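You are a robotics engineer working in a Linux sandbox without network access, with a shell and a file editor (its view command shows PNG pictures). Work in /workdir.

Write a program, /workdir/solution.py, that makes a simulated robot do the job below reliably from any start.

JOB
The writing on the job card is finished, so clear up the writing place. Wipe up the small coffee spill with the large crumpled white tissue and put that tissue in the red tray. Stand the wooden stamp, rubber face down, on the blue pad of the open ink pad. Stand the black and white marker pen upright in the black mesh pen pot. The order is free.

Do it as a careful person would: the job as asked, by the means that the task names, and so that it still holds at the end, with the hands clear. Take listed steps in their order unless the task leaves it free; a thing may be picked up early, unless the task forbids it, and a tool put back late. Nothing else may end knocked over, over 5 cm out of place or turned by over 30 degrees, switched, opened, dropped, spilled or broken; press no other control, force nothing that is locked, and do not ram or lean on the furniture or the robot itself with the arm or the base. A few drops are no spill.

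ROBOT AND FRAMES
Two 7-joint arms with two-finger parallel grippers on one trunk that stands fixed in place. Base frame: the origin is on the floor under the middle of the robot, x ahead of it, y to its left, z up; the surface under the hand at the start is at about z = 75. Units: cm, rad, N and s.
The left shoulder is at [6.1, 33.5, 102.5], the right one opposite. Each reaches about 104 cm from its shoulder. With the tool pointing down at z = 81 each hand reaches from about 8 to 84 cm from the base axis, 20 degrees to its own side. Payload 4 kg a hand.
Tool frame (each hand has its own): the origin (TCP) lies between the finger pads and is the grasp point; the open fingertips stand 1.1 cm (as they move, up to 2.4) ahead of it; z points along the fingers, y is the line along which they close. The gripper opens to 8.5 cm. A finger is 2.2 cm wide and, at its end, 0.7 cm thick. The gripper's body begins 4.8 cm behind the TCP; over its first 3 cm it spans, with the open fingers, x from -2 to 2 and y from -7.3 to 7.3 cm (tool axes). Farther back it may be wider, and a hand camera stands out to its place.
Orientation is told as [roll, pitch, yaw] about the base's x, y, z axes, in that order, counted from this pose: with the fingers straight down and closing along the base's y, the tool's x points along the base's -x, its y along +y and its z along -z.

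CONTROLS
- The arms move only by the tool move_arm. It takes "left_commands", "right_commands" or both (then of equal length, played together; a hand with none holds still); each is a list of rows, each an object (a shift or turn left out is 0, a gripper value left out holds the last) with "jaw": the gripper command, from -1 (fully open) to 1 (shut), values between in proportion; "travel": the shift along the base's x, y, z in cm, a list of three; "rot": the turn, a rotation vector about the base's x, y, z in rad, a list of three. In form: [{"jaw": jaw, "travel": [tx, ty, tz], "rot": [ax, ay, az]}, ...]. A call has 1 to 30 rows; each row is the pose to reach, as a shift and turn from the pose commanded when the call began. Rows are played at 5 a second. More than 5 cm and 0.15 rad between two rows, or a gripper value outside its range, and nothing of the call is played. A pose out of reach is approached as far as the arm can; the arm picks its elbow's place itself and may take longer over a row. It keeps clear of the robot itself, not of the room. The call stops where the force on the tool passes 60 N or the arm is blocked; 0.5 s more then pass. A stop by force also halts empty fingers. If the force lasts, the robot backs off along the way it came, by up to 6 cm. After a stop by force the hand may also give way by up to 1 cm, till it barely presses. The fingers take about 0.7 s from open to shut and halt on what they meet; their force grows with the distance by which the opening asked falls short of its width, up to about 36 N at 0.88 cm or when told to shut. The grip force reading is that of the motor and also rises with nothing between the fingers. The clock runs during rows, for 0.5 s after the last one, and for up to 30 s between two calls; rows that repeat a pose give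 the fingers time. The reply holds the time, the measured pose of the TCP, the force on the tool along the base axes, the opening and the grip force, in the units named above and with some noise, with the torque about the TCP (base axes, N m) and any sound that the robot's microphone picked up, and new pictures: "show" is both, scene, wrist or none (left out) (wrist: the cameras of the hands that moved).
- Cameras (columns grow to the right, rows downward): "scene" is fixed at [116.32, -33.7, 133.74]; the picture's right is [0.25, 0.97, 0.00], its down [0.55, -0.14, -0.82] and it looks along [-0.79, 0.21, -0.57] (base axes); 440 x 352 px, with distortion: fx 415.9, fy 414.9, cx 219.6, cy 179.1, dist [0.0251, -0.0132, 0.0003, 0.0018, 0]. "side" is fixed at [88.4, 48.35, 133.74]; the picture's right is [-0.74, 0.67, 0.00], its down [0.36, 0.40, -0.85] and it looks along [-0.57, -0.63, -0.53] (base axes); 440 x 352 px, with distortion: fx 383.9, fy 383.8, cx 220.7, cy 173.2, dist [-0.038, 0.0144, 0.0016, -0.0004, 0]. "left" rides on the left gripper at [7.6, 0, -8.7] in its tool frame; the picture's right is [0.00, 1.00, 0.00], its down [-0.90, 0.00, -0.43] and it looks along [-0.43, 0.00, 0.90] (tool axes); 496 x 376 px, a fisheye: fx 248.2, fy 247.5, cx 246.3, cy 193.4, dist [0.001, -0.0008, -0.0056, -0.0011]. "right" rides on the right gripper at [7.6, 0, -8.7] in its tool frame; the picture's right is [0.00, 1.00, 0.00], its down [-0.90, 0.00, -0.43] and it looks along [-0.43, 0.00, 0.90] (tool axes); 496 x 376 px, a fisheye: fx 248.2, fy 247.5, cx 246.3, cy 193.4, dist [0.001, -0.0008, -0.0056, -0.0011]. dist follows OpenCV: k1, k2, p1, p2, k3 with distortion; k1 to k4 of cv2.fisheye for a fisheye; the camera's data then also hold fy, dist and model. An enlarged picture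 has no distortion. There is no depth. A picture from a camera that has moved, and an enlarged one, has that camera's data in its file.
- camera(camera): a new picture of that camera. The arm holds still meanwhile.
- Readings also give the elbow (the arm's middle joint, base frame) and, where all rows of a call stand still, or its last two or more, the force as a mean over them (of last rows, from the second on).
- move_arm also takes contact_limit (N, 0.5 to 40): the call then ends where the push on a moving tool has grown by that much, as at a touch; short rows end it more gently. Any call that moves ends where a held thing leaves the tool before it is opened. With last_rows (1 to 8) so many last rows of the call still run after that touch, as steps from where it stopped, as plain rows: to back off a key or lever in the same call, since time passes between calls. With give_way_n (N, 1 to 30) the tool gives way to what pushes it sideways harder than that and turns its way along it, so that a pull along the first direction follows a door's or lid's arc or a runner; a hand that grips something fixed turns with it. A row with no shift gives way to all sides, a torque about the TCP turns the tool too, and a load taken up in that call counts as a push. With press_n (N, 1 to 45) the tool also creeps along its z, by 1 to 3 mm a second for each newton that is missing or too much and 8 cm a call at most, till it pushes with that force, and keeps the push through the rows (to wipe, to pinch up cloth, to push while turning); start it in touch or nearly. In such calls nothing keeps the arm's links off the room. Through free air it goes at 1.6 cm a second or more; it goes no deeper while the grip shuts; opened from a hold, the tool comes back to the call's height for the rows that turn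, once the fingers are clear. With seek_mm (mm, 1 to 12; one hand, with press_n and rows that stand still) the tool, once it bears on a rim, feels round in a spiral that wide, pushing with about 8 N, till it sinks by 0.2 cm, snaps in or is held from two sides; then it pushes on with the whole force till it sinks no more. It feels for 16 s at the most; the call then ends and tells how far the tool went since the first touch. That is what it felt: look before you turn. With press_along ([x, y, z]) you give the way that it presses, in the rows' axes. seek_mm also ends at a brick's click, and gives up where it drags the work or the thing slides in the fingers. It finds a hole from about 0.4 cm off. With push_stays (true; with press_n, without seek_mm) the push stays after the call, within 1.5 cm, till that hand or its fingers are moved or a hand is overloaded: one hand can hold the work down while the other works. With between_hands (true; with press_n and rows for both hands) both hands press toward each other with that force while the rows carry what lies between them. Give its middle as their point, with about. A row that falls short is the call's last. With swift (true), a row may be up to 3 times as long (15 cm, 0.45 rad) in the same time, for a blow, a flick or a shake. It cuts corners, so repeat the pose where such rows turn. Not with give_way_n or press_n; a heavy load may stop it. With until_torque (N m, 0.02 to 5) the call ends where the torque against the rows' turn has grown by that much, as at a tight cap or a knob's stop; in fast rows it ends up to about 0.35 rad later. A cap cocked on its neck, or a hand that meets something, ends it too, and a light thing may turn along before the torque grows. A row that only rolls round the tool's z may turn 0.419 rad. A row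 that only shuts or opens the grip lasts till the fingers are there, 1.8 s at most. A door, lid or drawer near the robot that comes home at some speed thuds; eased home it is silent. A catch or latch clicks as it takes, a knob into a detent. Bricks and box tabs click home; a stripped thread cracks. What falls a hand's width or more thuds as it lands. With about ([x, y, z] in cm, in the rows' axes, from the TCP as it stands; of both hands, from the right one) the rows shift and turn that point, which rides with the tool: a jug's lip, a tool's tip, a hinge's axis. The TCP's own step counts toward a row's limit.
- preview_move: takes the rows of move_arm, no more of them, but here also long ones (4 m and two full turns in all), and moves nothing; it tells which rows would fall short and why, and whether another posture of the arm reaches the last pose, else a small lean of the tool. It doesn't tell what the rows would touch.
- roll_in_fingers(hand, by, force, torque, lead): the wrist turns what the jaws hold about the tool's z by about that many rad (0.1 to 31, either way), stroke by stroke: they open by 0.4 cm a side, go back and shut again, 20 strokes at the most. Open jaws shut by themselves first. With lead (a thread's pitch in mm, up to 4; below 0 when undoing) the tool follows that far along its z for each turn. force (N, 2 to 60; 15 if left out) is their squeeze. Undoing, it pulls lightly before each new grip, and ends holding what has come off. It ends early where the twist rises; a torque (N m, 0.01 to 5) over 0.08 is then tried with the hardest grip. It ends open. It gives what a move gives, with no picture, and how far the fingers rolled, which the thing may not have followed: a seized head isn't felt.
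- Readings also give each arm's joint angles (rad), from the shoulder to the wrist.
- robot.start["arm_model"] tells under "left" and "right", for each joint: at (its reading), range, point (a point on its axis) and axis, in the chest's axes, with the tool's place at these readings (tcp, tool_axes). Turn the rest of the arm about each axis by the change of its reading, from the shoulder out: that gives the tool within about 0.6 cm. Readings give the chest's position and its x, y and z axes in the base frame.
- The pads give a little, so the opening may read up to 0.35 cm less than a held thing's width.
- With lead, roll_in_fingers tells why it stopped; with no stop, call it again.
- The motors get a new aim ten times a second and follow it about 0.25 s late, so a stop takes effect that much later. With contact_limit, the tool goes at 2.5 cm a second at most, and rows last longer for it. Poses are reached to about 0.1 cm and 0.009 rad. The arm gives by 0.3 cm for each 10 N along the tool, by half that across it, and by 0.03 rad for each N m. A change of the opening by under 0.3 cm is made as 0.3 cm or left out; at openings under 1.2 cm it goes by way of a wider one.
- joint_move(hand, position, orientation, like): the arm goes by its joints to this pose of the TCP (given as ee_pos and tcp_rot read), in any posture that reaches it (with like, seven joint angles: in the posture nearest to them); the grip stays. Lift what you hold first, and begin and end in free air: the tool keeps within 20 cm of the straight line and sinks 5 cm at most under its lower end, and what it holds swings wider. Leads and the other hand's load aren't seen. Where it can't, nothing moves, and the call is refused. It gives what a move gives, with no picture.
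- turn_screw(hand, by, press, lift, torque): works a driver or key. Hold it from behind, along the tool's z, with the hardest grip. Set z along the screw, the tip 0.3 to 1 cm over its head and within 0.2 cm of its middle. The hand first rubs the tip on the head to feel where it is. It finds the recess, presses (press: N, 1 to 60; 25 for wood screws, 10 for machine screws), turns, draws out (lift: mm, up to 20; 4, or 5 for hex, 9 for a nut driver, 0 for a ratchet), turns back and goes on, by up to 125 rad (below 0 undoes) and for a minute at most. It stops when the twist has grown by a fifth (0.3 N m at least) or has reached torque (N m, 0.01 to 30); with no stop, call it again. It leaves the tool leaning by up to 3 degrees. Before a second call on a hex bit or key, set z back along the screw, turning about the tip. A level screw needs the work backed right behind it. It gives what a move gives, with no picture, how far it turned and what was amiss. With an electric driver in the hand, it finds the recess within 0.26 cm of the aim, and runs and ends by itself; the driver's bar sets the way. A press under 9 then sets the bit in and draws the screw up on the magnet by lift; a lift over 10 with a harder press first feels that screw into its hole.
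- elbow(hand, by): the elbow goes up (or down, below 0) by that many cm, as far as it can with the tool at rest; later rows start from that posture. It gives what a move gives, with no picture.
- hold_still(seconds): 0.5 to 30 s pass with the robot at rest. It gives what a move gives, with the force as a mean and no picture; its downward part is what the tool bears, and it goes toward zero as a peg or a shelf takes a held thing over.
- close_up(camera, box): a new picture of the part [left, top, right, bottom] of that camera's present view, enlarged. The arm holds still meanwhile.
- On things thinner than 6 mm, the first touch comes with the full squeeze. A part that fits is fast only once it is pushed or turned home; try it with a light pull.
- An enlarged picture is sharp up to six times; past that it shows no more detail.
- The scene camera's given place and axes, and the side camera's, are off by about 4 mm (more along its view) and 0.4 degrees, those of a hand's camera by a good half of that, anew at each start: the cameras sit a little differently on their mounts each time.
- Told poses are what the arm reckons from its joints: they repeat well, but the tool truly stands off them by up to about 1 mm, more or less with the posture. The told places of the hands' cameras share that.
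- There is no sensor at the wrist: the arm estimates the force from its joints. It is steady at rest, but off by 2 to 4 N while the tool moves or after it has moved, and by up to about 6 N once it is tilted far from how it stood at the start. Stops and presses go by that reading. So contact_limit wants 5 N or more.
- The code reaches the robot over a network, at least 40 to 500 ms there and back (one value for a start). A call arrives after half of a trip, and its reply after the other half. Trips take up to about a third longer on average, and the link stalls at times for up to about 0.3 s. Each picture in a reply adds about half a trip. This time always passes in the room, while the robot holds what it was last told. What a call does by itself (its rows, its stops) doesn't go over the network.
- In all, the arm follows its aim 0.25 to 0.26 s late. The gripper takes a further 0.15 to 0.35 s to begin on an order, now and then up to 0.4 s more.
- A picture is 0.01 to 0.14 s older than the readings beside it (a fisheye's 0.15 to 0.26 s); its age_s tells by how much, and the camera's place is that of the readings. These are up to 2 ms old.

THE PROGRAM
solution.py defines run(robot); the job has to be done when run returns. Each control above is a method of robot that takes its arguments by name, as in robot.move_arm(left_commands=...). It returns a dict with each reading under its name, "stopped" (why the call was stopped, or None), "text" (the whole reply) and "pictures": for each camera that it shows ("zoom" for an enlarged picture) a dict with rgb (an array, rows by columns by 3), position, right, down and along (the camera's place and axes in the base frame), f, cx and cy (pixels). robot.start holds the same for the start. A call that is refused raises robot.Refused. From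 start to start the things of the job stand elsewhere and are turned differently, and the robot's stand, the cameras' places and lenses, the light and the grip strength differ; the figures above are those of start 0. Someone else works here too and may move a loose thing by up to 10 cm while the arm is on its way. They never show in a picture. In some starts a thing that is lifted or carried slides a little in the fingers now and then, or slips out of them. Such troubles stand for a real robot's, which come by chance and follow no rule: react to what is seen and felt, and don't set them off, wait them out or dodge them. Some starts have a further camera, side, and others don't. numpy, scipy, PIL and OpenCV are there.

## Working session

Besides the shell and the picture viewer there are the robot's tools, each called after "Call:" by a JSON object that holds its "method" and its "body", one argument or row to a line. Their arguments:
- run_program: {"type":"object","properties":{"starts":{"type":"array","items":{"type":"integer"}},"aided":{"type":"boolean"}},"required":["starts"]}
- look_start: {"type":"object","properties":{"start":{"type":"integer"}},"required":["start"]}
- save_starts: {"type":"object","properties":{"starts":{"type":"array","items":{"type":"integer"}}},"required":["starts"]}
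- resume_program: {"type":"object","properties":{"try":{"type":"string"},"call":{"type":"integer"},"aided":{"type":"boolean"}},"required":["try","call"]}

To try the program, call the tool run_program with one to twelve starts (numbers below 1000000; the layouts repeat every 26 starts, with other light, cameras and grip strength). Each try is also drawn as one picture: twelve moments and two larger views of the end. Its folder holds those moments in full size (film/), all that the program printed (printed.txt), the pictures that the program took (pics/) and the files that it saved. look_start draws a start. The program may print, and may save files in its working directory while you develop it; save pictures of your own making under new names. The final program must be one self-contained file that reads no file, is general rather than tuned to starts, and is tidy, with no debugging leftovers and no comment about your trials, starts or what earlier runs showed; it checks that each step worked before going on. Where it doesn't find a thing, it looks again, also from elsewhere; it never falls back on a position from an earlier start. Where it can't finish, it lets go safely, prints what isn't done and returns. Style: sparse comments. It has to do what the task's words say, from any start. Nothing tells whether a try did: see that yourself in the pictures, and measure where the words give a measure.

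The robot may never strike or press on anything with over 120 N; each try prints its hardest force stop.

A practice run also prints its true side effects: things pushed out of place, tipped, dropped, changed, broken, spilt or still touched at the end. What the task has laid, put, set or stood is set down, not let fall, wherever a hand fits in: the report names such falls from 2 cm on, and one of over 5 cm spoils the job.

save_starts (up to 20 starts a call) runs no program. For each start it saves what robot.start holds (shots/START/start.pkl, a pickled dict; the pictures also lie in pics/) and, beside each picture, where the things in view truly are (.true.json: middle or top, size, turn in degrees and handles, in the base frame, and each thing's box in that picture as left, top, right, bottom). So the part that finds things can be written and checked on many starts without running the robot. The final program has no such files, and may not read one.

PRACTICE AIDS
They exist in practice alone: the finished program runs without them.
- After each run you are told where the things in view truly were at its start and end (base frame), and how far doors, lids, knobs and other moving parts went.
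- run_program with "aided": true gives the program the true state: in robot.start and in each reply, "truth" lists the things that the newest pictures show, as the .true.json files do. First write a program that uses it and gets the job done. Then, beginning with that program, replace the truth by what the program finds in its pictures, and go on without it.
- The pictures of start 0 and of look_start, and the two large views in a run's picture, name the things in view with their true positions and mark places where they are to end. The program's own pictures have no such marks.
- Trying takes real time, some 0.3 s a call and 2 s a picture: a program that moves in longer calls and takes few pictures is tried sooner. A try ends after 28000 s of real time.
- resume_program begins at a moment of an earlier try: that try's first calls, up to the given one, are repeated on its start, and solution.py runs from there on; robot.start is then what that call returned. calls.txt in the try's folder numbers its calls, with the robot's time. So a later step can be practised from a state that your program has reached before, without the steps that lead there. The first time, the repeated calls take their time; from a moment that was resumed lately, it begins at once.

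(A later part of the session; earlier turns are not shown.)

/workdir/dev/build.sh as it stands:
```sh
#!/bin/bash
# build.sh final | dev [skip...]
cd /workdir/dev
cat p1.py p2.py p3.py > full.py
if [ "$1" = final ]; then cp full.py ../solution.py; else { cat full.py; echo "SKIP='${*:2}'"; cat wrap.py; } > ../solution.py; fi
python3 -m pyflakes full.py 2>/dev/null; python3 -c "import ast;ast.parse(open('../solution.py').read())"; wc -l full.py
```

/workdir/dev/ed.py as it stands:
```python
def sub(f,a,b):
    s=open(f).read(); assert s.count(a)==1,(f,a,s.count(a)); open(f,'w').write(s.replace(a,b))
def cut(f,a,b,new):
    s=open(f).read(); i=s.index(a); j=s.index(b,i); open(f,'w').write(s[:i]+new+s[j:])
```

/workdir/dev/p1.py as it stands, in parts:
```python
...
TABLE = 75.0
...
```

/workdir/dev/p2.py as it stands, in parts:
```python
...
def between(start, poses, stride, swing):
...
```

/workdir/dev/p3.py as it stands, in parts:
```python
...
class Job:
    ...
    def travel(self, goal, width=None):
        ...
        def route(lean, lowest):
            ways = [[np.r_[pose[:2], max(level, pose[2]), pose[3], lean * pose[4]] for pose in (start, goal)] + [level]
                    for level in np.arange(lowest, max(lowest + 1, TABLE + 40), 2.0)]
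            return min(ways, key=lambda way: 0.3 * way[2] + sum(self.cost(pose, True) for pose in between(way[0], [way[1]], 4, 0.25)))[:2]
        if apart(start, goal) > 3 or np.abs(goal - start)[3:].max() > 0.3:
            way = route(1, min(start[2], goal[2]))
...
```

Call:
{"method": "run_program", "body": {
  "starts": [55,58,67,68,79,82],
  "aided": true
}}

```text
start 55: the program ran to its end; ended at 132 s after 68 calls; force stops 0; side effects: stamp was dropped, not set down; rubber stamp was let fall 6 cm into its place; picture: runs/049_start55/film.png
truly, at the start (base frame, cm): large crumpled tissue middle [60.1, 3.2, 76.3], its own corners [[65.7, 2.7, 77.1], [62.2, 1.9, 75.4], [55.2, 4.5, 75.0], [54.9, 4.6, 77.1]], 29% lying open; reject tray top [59.7, -41.5, 75.4], turned 77.0 degrees; rubber stamp middle [38.2, -8.0, 78.9], turned -43.0 degrees; ink pad top [36.2, -25.0, 76.4], turned -88.0 degrees; marker pen middle [50.0, 11.0, 75.9], turned 90.0 degrees; pen pot top [43.2, -44.5, 75.4], turned -154.0 degrees; job card middle [50.0, 11.0, 75.0], turned -94.0 degrees; pen pot middle [43.2, -44.5, 79.9], turned -154.0 degrees; ink pad middle [39.8, -24.9, 75.8], turned -88.0 degrees; red reject tray middle [59.7, -41.5, 76.4], turned 77.0 degrees; packing carton right flap middle [67.3, -56.3, 86.3], turned to 5.0 degrees (shut -90.0, open 60.0); white tub lid middle [80.0, -35.0, 82.9], turned 90.0 degrees; mug middle [74.0, 11.0, 79.7], turned -130.0 degrees
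truly, at the end (base frame, cm): large crumpled tissue middle [60.1, 3.2, 76.3], its own corners [[65.7, 2.7, 77.1], [62.2, 1.9, 75.4], [55.2, 4.5, 75.0], [54.9, 4.6, 77.1]], 29% lying open; reject tray top [59.7, -41.5, 75.4], turned 77.0 degrees; rubber stamp middle [36.3, -25.0, 80.3], turned -95.0 degrees; ink pad top [36.2, -25.0, 76.4], turned -88.0 degrees; marker pen middle [43.2, -45.1, 82.1], turned -96.0 degrees; pen pot top [43.2, -44.5, 75.4], turned -154.0 degrees; packing carton right flap middle [67.3, -56.3, 86.3], turned to 5.0 degrees (shut -90.0, open 60.0); pen pot middle [43.2, -44.5, 79.9], turned -154.0 degrees; red reject tray middle [59.7, -41.5, 76.4], turned 77.0 degrees; packing carton back flap middle [57.5, -70.5, 86.8], turned to 4.0 degrees (shut -90.0, open 60.0); white tub lid middle [80.0, -35.0, 82.9], turned 90.0 degrees; white parts tub middle [80.0, -35.0, 79.0], turned 90.0 degrees; packing carton front flap middle [78.7, -69.4, 86.7], turned to 6.0 degrees (shut -90.0, open 60.0); ink pad middle [39.8, -24.9, 75.8], turned -88.0 degrees; packing carton middle [68.0, -70.0, 78.1], turned 93.0 degrees; packing carton left flap middle [68.8, -83.8, 86.3], turned to 7.0 degrees (shut -90.0, open 60.0)
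truly, parts that move: packing carton right flap turns from -90 (shut) to 60 (open) degrees: 5 at the start, 5 to 5 on the way, 5 at the end; packing carton back flap turns from -90 (shut) to 60 (open) degrees: 4 at the start, 4 to 4 on the way, 4 at the end; packing carton front flap turns from -90 (shut) to 60 (open) degrees: 6 at the start, 6 to 6 on the way, 6 at the end; packing carton left flap turns from -90 (shut) to 60 (open) degrees: 7 at the start, 7 to 7 on the way, 7 at the end
Setback: the held thing left the tool
Setback: the arm fell short of its aim
Not done: the spill is not wiped up

start 58: the program ran to its end; ended at 176 s after 74 calls; force stops 0; side effects: none; picture: runs/049_start58/film.png
truly, at the start (base frame, cm): large crumpled tissue middle [50.1, 3.1, 76.3], its own corners [[55.7, 2.7, 77.1], [52.2, 1.9, 75.4], [45.2, 4.5, 75.0], [44.9, 4.5, 77.1]], 29% lying open; reject tray top [54.1, -36.7, 75.4], turned 31.0 degrees; rubber stamp middle [28.1, -7.3, 78.9], turned 114.0 degrees; ink pad top [41.0, -14.5, 76.4], turned -36.0 degrees; marker pen middle [40.0, 11.0, 75.9], turned 90.0 degrees; pen pot top [27.8, -44.5, 75.4], turned -18.0 degrees; packing carton right flap middle [57.3, -56.4, 86.3], turned to 5.0 degrees (shut -90.0, open 60.0); flask cup middle [69.0, 25.0, 98.2], turned 90.0 degrees; packing carton back flap middle [47.5, -70.6, 86.8], turned to 4.0 degrees (shut -90.0, open 60.0); mug middle [64.0, 11.0, 79.7], turned -130.0 degrees; red reject tray middle [54.1, -36.7, 76.4], turned 31.0 degrees; pen pot middle [27.8, -44.5, 79.9], turned -18.0 degrees; vacuum flask middle [69.0, 25.0, 87.6], turned 90.0 degrees; white tub lid middle [70.0, -35.0, 82.9], turned 90.0 degrees; packing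 carton front flap middle [68.7, -69.4, 86.7], turned to 6.0 degrees (shut -90.0, open 60.0); job card middle [40.0, 11.0, 75.0], turned -94.0 degrees
truly, at the end (base frame, cm): large crumpled tissue middle [50.1, 3.1, 76.3], its own corners [[55.7, 2.7, 77.1], [52.2, 1.9, 75.4], [45.2, 4.5, 75.0], [44.9, 4.5, 77.1]], 29% lying open; reject tray top [54.1, -36.7, 75.4], turned 31.0 degrees; rubber stamp middle [41.2, -12.9, 80.3], turned -31.0 degrees; ink pad top [41.2, -13.2, 76.4], turned -44.0 degrees; marker pen middle [27.7, -45.2, 82.1], turned -122.0 degrees; pen pot top [27.8, -44.5, 75.4], turned -18.0 degrees; packing carton right flap middle [57.3, -56.4, 86.3], turned to 5.0 degrees (shut -90.0, open 60.0); pen pot middle [27.8, -44.5, 79.9], turned -18.0 degrees; packing carton back flap middle [47.5, -70.6, 86.8], turned to 4.0 degrees (shut -90.0, open 60.0); red reject tray middle [54.1, -36.7, 76.4], turned 31.0 degrees; packing carton middle [58.0, -70.0, 78.1], turned 93.0 degrees; packing carton front flap middle [68.7, -69.4, 86.7], turned to 6.0 degrees (shut -90.0, open 60.0); white tub lid middle [70.0, -35.0, 82.9], turned 90.0 degrees; clear clip base middle [54.0, 55.1, 75.6], turned 78.0 degrees; clear clip base middle [54.2, 45.9, 75.6], turned -3.0 degrees; clear clip base middle [55.9, 53.4, 75.7], turned -86.0 degrees
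truly, parts that move: packing carton right flap turns from -90 (shut) to 60 (open) degrees: 5 at the start, 5 to 5 on the way, 5 at the end; packing carton back flap turns from -90 (shut) to 60 (open) degrees: 4 at the start, 4 to 4 on the way, 4 at the end; packing carton front flap turns from -90 (shut) to 60 (open) degrees: 6 at the start, 6 to 6 on the way, 6 at the end
Setback: the held thing left the tool
Not done: the spill is not wiped up

start 67: the program ran to its end; ended at 135 s after 58 calls; force stops 0; side effects: none; picture: runs/049_start67/film.png
truly, at the start (base frame, cm): large crumpled tissue middle [55.1, 3.1, 76.3], its own corners [[60.7, 2.7, 77.1], [57.2, 1.9, 75.4], [50.2, 4.5, 75.0], [49.9, 4.5, 77.1]], 29% lying open; reject tray top [61.4, -29.8, 75.4], turned -49.0 degrees; rubber stamp middle [30.1, -23.8, 78.9], turned -126.0 degrees; ink pad top [33.4, -8.3, 76.4], turned 14.0 degrees; marker pen middle [45.0, 11.0, 75.9], turned 90.0 degrees; pen pot top [56.7, -50.2, 75.4], turned 98.0 degrees; pen pot middle [56.7, -50.2, 79.9], turned 98.0 degrees; packing carton right flap middle [62.3, -56.4, 86.3], turned to 5.0 degrees (shut -90.0, open 60.0); red reject tray middle [61.4, -29.8, 76.4], turned -49.0 degrees; white tub lid middle [75.0, -35.0, 82.9], turned 90.0 degrees; job card middle [45.0, 11.0, 75.0], turned -94.0 degrees; packing carton back flap middle [52.5, -70.6, 86.8], turned to 4.0 degrees (shut -90.0, open 60.0); flask cup middle [74.0, 25.0, 98.2], turned 90.0 degrees; white parts tub middle [75.0, -35.0, 79.0], turned 90.0 degrees; ink pad middle [32.6, -4.8, 75.8], turned 14.0 degrees; mug middle [69.0, 11.0, 79.7], turned -130.0 degrees
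truly, at the end (base frame, cm): large crumpled tissue middle [55.1, 3.1, 76.3], its own corners [[60.7, 2.7, 77.1], [57.2, 1.9, 75.4], [50.2, 4.5, 75.0], [49.9, 4.5, 77.1]], 29% lying open; reject tray top [61.4, -29.8, 75.4], turned -49.0 degrees; rubber stamp middle [33.4, -8.0, 80.3], turned -163.0 degrees; ink pad top [33.4, -8.3, 76.4], turned 14.0 degrees; marker pen middle [56.5, -50.8, 82.1], turned -93.0 degrees; pen pot top [56.7, -50.2, 75.4], turned 98.0 degrees; packing carton right flap middle [62.3, -56.4, 86.3], turned to 5.0 degrees (shut -90.0, open 60.0); pen pot middle [56.7, -50.2, 79.9], turned 98.0 degrees; packing carton back flap middle [52.5, -70.6, 86.8], turned to 4.0 degrees (shut -90.0, open 60.0); red reject tray middle [61.4, -29.8, 76.4], turned -49.0 degrees; white tub lid middle [75.0, -35.0, 82.9], turned 90.0 degrees; packing carton middle [63.0, -70.0, 78.1], turned 93.0 degrees; white parts tub middle [75.0, -35.0, 79.0], turned 90.0 degrees; packing carton front flap middle [73.7, -69.4, 86.7], turned to 6.0 degrees (shut -90.0, open 60.0); clear clip base middle [59.0, 55.1, 75.6], turned 78.0 degrees; clear clip base middle [59.2, 45.9, 75.6], turned -3.0 degrees
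truly, parts that move: packing carton right flap turns from -90 (shut) to 60 (open) degrees: 5 at the start, 5 to 5 on the way, 5 at the end; packing carton back flap turns from -90 (shut) to 60 (open) degrees: 4 at the start, 4 to 4 on the way, 4 at the end; packing carton front flap turns from -90 (shut) to 60 (open) degrees: 6 at the start, 6 to 6 on the way, 6 at the end; packing carton left flap turns from -90 (shut) to 60 (open) degrees: 7 at the start, 7 to 7 on the way, 7 at the end
Setback: the held thing left the tool
Not done: the spill is not wiped up

start 68: the program ran to its end; ended at 182 s after 88 calls; force stops 0; side effects: none; picture: runs/049_start68/film.png
truly, at the start (base frame, cm): large crumpled tissue middle [55.1, 3.1, 76.3], its own corners [[60.7, 2.7, 77.1], [57.2, 1.9, 75.4], [50.2, 4.5, 75.0], [49.9, 4.6, 77.1]], 29% lying open; reject tray top [63.3, -21.1, 75.4], turned 5.0 degrees; rubber stamp middle [44.9, -0.6, 78.9], turned -143.0 degrees; ink pad top [36.4, -17.4, 76.4], turned -55.0 degrees; marker pen middle [45.0, 11.0, 75.9], turned 90.0 degrees; pen pot top [61.3, -41.9, 75.4], turned -146.0 degrees; job card middle [45.0, 11.0, 75.0], turned -94.0 degrees; flask cup middle [74.0, 25.0, 98.2], turned 90.0 degrees; pen pot middle [61.3, -41.9, 79.9], turned -146.0 degrees; ink pad middle [39.4, -15.3, 75.8], turned -55.0 degrees; red reject tray middle [63.3, -21.1, 76.4], turned 5.0 degrees; white tub lid middle [75.0, -35.0, 82.9], turned 90.0 degrees; mug middle [69.0, 11.0, 79.7], turned -130.0 degrees; packing carton right flap middle [62.3, -56.3, 86.3], turned to 5.0 degrees (shut -90.0, open 60.0); vacuum flask middle [74.0, 25.0, 87.6], turned 90.0 degrees; white parts tub middle [75.0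, -35.0, 79.0], turned 90.0 degrees
truly, at the end (base frame, cm): large crumpled tissue middle [55.1, 3.1, 76.3], its own corners [[60.7, 2.7, 77.1], [57.2, 1.9, 75.4], [50.2, 4.5, 75.0], [49.9, 4.6, 77.1]], 29% lying open; reject tray top [63.3, -21.1, 75.4], turned 5.0 degrees; rubber stamp middle [36.3, -17.3, 80.3], turned -54.0 degrees; ink pad top [36.4, -17.4, 76.4], turned -55.0 degrees; marker pen middle [60.5, -43.9, 82.1], turned 68.0 degrees; pen pot top [61.3, -41.9, 75.4], turned -146.0 degrees; packing carton right flap middle [62.3, -56.3, 86.3], turned to 5.0 degrees (shut -90.0, open 60.0); pen pot middle [61.3, -41.9, 79.9], turned -146.0 degrees; white tub lid middle [75.0, -35.0, 82.9], turned 90.0 degrees; packing carton back flap middle [52.5, -70.5, 86.8], turned to 4.0 degrees (shut -90.0, open 60.0); packing carton front flap middle [73.7, -69.4, 86.7], turned to 6.0 degrees (shut -90.0, open 60.0); white parts tub middle [75.0, -35.0, 79.0], turned 90.0 degrees; packing carton middle [63.0, -70.0, 78.1], turned 93.0 degrees; packing carton left flap middle [63.8, -83.8, 86.3], turned to 7.0 degrees (shut -90.0, open 60.0); red reject tray middle [63.3, -21.1, 76.4], turned 5.0 degrees; clear clip base middle [59.0, 55.1, 75.6], turned 78.0 degrees
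truly, parts that move: packing carton right flap turns from -90 (shut) to 60 (open) degrees: 5 at the start, 5 to 5 on the way, 5 at the end; packing carton back flap turns from -90 (shut) to 60 (open) degrees: 4 at the start, 4 to 4 on the way, 4 at the end; packing carton front flap turns from -90 (shut) to 60 (open) degrees: 6 at the start, 6 to 6 on the way, 6 at the end; packing carton left flap turns from -90 (shut) to 60 (open) degrees: 7 at the start, 7 to 7 on the way, 7 at the end
Setback: the held thing left the tool
Setback: stopped in row 17 (right hand): the held thing left the tool; the comm
Setback: stopped in row 8 (right hand): the held thing left the tool; the comma
Not done: the spill is not wiped up

start 79: the program ran to its end; ended at 168 s after 74 calls; force stops 0; side effects: none; picture: runs/049_start79/film.png
truly, at the start (base frame, cm): large crumpled tissue middle [55.1, 3.1, 76.3], its own corners [[60.7, 2.7, 77.1], [57.2, 1.9, 75.4], [50.2, 4.5, 75.0], [49.9, 4.5, 77.1]], 29% lying open; reject tray top [62.7, -47.6, 75.4], turned -6.0 degrees; rubber stamp middle [31.5, -12.2, 78.9], turned 178.0 degrees; ink pad top [43.9, -21.8, 76.4], turned 0.0 degrees; marker pen middle [45.0, 11.0, 75.9], turned 90.0 degrees; pen pot top [38.8, -37.9, 75.4], turned 33.0 degrees; job card middle [45.0, 11.0, 75.0], turned -94.0 degrees; pen pot middle [38.8, -37.9, 79.9], turned 33.0 degrees; packing carton right flap middle [62.3, -56.4, 86.3], turned to 5.0 degrees (shut -90.0, open 60.0); red reject tray middle [62.7, -47.6, 76.4], turned -6.0 degrees; white tub lid middle [75.0, -35.0, 82.9], turned 90.0 degrees; mug middle [69.0, 11.0, 79.7], turned -130.0 degrees; ink pad middle [43.9, -18.2, 75.8], turned 0.0 degrees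; white parts tub middle [75.0, -35.0, 79.0], turned 90.0 degrees; flask cup middle [74.0, 25.0, 98.2], turned 90.0 degrees; packing carton back flap middle [52.5, -70.6, 86.8], turned to 4.0 degrees (shut -90.0, open 60.0)
truly, at the end (base frame, cm): large crumpled tissue middle [55.1, 3.1, 76.3], its own corners [[60.7, 2.7, 77.1], [57.2, 1.9, 75.4], [50.2, 4.5, 75.0], [49.9, 4.5, 77.1]], 29% lying open; reject tray top [62.7, -47.6, 75.4], turned -6.0 degrees; rubber stamp middle [44.1, -21.9, 80.3], turned 4.0 degrees; ink pad top [43.9, -21.8, 76.4], turned 0.0 degrees; marker pen middle [38.1, -38.5, 82.1], turned -137.0 degrees; pen pot top [38.8, -37.9, 75.4], turned 33.0 degrees; packing carton right flap middle [62.3, -56.4, 86.3], turned to 5.0 degrees (shut -90.0, open 60.0); pen pot middle [38.8, -37.9, 79.9], turned 33.0 degrees; packing carton back flap middle [52.5, -70.6, 86.8], turned to 4.0 degrees (shut -90.0, open 60.0); red reject tray middle [62.7, -47.6, 76.4], turned -6.0 degrees; white tub lid middle [75.0, -35.0, 82.9], turned 90.0 degrees; packing carton middle [63.0, -70.0, 78.1], turned 93.0 degrees; packing carton front flap middle [73.7, -69.4, 86.7], turned to 6.0 degrees (shut -90.0, open 60.0); ink pad middle [43.9, -18.2, 75.8], turned 0.0 degrees; white parts tub middle [75.0, -35.0, 79.0], turned 90.0 degrees; clear clip base middle [59.0, 55.1, 75.6], turned 78.0 degrees
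truly, parts that move: packing carton right flap turns from -90 (shut) to 60 (open) degrees: 5 at the start, 5 to 5 on the way, 5 at the end; packing carton back flap turns from -90 (shut) to 60 (open) degrees: 4 at the start, 4 to 4 on the way, 4 at the end; packing carton front flap turns from -90 (shut) to 60 (open) degrees: 6 at the start, 6 to 6 on the way, 6 at the end
Setback: the held thing left the tool
Not done: the spill is not wiped up

start 82: the program ran to its end; ended at 208 s after 94 calls; force stops 0; side effects: stamp was dropped, not set down; rubber stamp was let fall 15 cm into its place; picture: runs/049_start82/film.png
truly, at the start (base frame, cm): large crumpled tissue middle [55.1, 8.1, 76.3], its own corners [[60.7, 7.7, 77.1], [57.2, 6.9, 75.4], [50.2, 9.5, 75.0], [49.9, 9.6, 77.1]], 29% lying open; reject tray top [58.4, -28.5, 75.4], turned 94.0 degrees; rubber stamp middle [30.0, 4.3, 78.9], turned -87.0 degrees; ink pad top [44.8, -14.3, 76.4], turned 88.0 degrees; marker pen middle [45.0, 16.0, 75.9], turned 90.0 degrees; pen pot top [45.7, -27.2, 75.4], turned 103.0 degrees; job card middle [45.0, 16.0, 75.0], turned -94.0 degrees; mug middle [69.0, 16.0, 79.7], turned -130.0 degrees; flask cup middle [74.0, 30.0, 98.2], turned 90.0 degrees; pen pot middle [45.7, -27.2, 79.9], turned 103.0 degrees; vacuum flask middle [74.0, 30.0, 87.6], turned 90.0 degrees; red reject tray middle [58.4, -28.5, 76.4], turned 94.0 degrees; ink pad middle [41.2, -14.2, 75.8], turned 88.0 degrees; white tub lid middle [75.0, -30.0, 82.9], turned 90.0 degrees; packing carton right flap middle [62.3, -51.3, 86.3], turned to 5.0 degrees (shut -90.0, open 60.0); white parts tub middle [75.0, -30.0, 79.0], turned 90.0 degrees
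truly, at the end (base frame, cm): large crumpled tissue middle [55.1, 8.1, 76.3], its own corners [[60.7, 7.7, 77.1], [57.2, 6.9, 75.4], [50.2, 9.5, 75.0], [49.9, 9.6, 77.1]], 29% lying open; reject tray top [58.4, -28.5, 75.4], turned 94.0 degrees; rubber stamp middle [44.7, -13.9, 80.3], turned 84.0 degrees; ink pad top [44.8, -14.3, 76.4], turned 88.0 degrees; marker pen middle [47.0, -25.8, 82.0], turned -122.0 degrees; pen pot top [45.9, -27.1, 75.4], turned 104.0 degrees; pen pot middle [45.9, -27.1, 79.9], turned 104.0 degrees; packing carton right flap middle [62.3, -51.3, 86.3], turned to 5.0 degrees (shut -90.0, open 60.0); red reject tray middle [58.4, -28.5, 76.4], turned 94.0 degrees; ink pad middle [41.2, -14.2, 75.8], turned 88.0 degrees; packing carton back flap middle [52.5, -65.5, 86.8], turned to 4.0 degrees (shut -90.0, open 60.0); white tub lid middle [75.0, -30.0, 82.9], turned 90.0 degrees; white parts tub middle [75.0, -30.0, 79.0], turned 90.0 degrees; clear clip base middle [59.2, 51.0, 75.6], turned -3.0 degrees; clear clip base middle [59.0, 60.1, 75.6], turned 78.0 degrees; clear clip base middle [59.6, 48.1, 75.7], turned 179.0 degrees
truly, parts that move: packing carton right flap turns from -90 (shut) to 60 (open) degrees: 5 at the start, 5 to 5 on the way, 5 at the end; packing carton back flap turns from -90 (shut) to 60 (open) degrees: 4 at the start, 4 to 4 on the way, 4 at the end
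Setback: the held thing left the tool
Setback: stopped in row 7 (right hand): the force on the tool changed by as muc
Setback: the hand met something on its way to the stamp
Setback: the hand met something on its way to the stamp
Not done: the spill is not wiped up
```

```bash
cd /workdir/runs; for d in 049_start55 049_start82; do echo == $d; sed -n '9,70p' $d/log.txt | grep -v "find \(pot\|tray\|card\|marker\|tissue\|spill\)" | cut -c1-165 | head -42; done
```

```text
== 049_start55
[14|6] CHECK marker_first False {'centre': [50.0, 11.0, 75.9], 'tilt': 0, 'yaw': 90.0}
[14|7] plan 0.3 (38,-8,82)(-30,0) (36,-25,83)(-76,0)
[19|8] find stamp (38.1,-8.2,81.4) y139 s0.86   err (-0.1,-0.2) 2d
[23|9] find stamp (38.1,-8.1,81.4) y139 s0.86   err (-0.1,-0.1) 2d
[29|12] grip 0 -> 3.12 at (38.20,-8.07,81.42)
[30|14] plan 0.3 (36,-25,83)(-78,0)
[30|15] INJECT drop stamp [37.87, -20.79, 92.3] 0.0 [([46.3, -27.6, 76.9], 98, 94.0)]
[30|15] PRINT Setback: the held thing left the tool
[40|18] find stamp (48.5,-27.5,76.6) y187 s0.79 side  err (2.2,0.1) -87d
[40|19] plan 5.7 (49,-27,78)(7,45) (37,-25,84)(-178,-45)
[44|21] find stamp (48.6,-27.7,76.6) y182 s0.78 side  err (2.3,-0.1) 88d
[48|22] find stamp (48.4,-27.7,76.6) y182 s0.78 side  err (2.1,-0.1) 88d
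[53|25] grip 0 -> 3.17 at (49.15,-27.65,77.63)
[55|27] plan 1.3 (37,-25,84)(-178,-45)
[57|29] PRINT Setback: the arm fell short of its aim
[64|33] plan 1.3 (37,-25,84)(-178,-45)
[73|36] held stamp w 3.17 foot (37.4,-25.0,81.2) tilt 0 T [37.0, -25.2, 85.1] tilt 8 foot [81.1, 89.2]
[73|36] find pad (36.2,-24.7,76.4) y92 s0.87   err (-0.0,0.3) -0d
[79|40] grip 7.0 -> 6.96 at (36.59,-24.91,83.30)
[84|43] find pad (36.0,-24.7,76.4) y92 s0.93   err (-0.2,0.3) -0d
[84|43] find stamp (36.2,-24.7,82.8) y83 s0.85   err (-0.1,0.3) -2d
[84|43] CHECK stamp_is_on_pad True {'centre': [36.3, -25.0, 80.3], 'tilt': 0, 'yaw': -95.0}
[84|44] plan 1.4 (50,8,78)(-90,45) (43,-44,85)(-90,-45)
[98|50] grip 0 -> 1.68 at (49.76,8.05,77.66)
[100|52] plan 0.9 (43,-44,85)(-90,-45)
[106|54] held_marker 42 free 8.7 -> 8.7 s2.42
[106|54] held marker w 1.68 foot (43.2,-42.1,87.3) tilt 3 T [43.3, -41.7, 93.9] tilt 90 foot [87.2, 100.7]
[116|58] grip 2.7800000000000002 -> 2.76 at (43.01,-43.99,85.27)
[123|62] CHECK marker_is_in_pot True {'centre': [43.2, -45.1, 82.1], 'tilt': 90, 'yaw': -96.0}
[126|63] find pad (35.9,-25.1,76.4) y92 s0.94   err (-0.3,-0.1) -0d
[126|63] find stamp (36.1,-25.0,82.8) y86 s0.85   err (-0.2,0.0) 1d
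[126|63] CHECK stamp_is_on_pad True {'centre': [36.3, -25.0, 80.3], 'tilt': 0, 'yaw': -95.0}
[132|65] CHECK marker_is_in_pot True {'centre': [43.2, -45.1, 82.1], 'tilt': 90, 'yaw': -96.0}
[132|66] PRINT Not done: the spill is not wiped up
== 049_start82
[15|6] CHECK marker_first False {'centre': [45.0, 16.0, 75.9], 'tilt': 0, 'yaw': 90.0}
[15|7] plan 0.0 (30,5,82)(-30,0) (45,-14,83)(-33,0)
[21|8] find stamp (30.1,4.7,81.4) y94 s0.85   err (0.1,0.4) 1d
[25|9] find stamp (30.1,4.7,81.4) y94 s0.84   err (0.1,0.4) 1d
[31|12] grip 0 -> 3.12 at (30.11,4.62,81.49)
[32|14] plan 0.0 (45,-14,83)(-35,0)
[32|15] INJECT drop stamp [43.84, -10.84, 98.5] 0.0 [([38.1, -25.1, 76.6], 89, 157.0)]
[32|15] PRINT Setback: the held thing left the tool
[42|17] find stamp (37.4,-26.7,76.6) y425 s0.74 side  err (-0.7,-1.6) 88d
[42|17] ROOMIER stamp (37.4,-26.7,76.6) 665
[42|18] plan 31.2 (37,-27,78)(-115,20) (37,-26,89)(-235,20)
[47|19] find stamp (37.6,-27.2,76.6) y429 s0.78 side  err (-0.5,-2.1) -88d
[49|20] PRINT Setback: stopped in row 7 (right hand): the force on the tool changed by as much as was asked; the commanded pose now lies on the row's line, as far al
[52|22] ROOMIER stamp (37.6,-27.2,76.6) 669
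[52|23] plan 34.9 (37,-28,78)(-291,-20) (37,-27,89)(-51,-20)
[58|24] find stamp (37.0,-27.0,76.6) y67 s0.74 side  err (-1.1,-1.9) -90d
[62|25] find stamp (37.0,-27.0,76.6) y67 s0.75 side  err (-1.1,-1.9) -90d
[66|28] PRINT Setback: the hand met something on its way to the stamp
[68|30] ROOMIER stamp (37.0,-27.0,76.6) 307
[68|31] plan 43.6 (37,-27,78)(-113,20) (37,-27,89)(-233,20)
[75|32] find stamp (37.4,-27.2,76.6) y427 s0.78 side  err (-0.7,-2.1) -90d
[78|33] find stamp (37.5,-27.2,76.6) y67 s0.78 side  err (-0.6,-2.1) -90d
[82|36] PRINT Setback: the hand met something on its way to the stamp
[84|38] ROOMIER stamp (37.5,-27.2,76.6) 307
[84|39] plan 50.6 (37,-27,78)(-293,-20) (37,-27,89)(-53,-20)
[91|40] find stamp (37.0,-26.9,76.6) y67 s0.73 side  err (-1.1,-1.8) -90d
[95|41] find stamp (36.9,-27.2,76.6) y67 s0.76 side  err (-1.2,-2.1) -90d
[101|44] grip 0 -> 3.16 at (36.72,-27.44,77.60)
[120|49] grip 5.66 -> 5.73 at (37.27,-26.86,77.58)
[125|51] find stamp (37.9,-27.4,76.6) y304 s0.80 side  err (-1.0,1.9) -89d
[125|52] plan 1.1 (38,-27,78)(-236,45) (46,-14,84)(-181,-45)
[132|54] find stamp (37.6,-27.7,76.6) y304 s0.80 side  err (-1.3,1.6) -89d
[136|55] find stamp (37.6,-27.6,76.6) y304 s0.79 side  err (-1.3,1.7) -89d
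[142|58] grip 0 -> 3.12 at (37.16,-27.07,77.62)
[143|60] plan 0.4 (46,-14,84)(-181,-45)
[143|61]   preview: row 4: joint 3, 6 at its end (1 is at the shoulder); short b
[150|63] held stamp w 3.12 foot (45.1,-14.1,81.1) tilt 0 T [45.1, -13.9, 85.1] tilt 6 foot [80.9, 89.4]
[150|63] find pad (44.7,-14.4,76.4) y88 s0.90   err (-0.1,-0.1) 0d
[157|67] grip 7.0 -> 7.0 at (45.93,-14.34,83.38)
[159|69]   preview: row 1: joint 3, 6 at its end (1 is at the shoulder); short b
[162|71] find pad (44.7,-14.5,76.4) y88 s0.90   err (-0.1,-0.2) 0d
[162|71] find stamp (44.6,-14.2,82.8) y86 s0.85   err (-0.1,-0.3) 2d
```

```bash
cd /workdir/dev && python3 - <<'E'
from ed import *
sub('p3.py','''            ways = [[np.r_[pose[:2], max(level, pose[2]), pose[3], lean * pose[4]] for pose in (start, goal)] + [level]
                    for level in np.arange(lowest, max(lowest + 1, TABLE + 40), 2.0)]
            return min(ways, key=lambda way: 0.3 * way[2] + sum(self.cost(pose, True) for pose in between(way[0], [way[1]], 4, 0.25)))[:2]
''','''            def corners(level):
                return [np.r_[pose[:2], max(level, pose[2]), pose[3], lean * pose[4]] for pose in (start, goal)]

            def cost(level):
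                first, second = corners(level)
                return 0.3 * level + sum(self.cost(pose, True) for pose in between(first, [second], 4, 0.25))
            return corners(min(np.arange(lowest, max(lowest + 1, TABLE + 40), 2.0), key=cost))
''')
E
./build.sh final; cp p1.py p1_v50.py; cp p2.py p2_v50.py; cp p3.py p3_v50.py; md5sum ../solution.py
```

```text
1328 full.py
f2a86c1dbe16881237263190bdaeaf5b  ../solution.py
```

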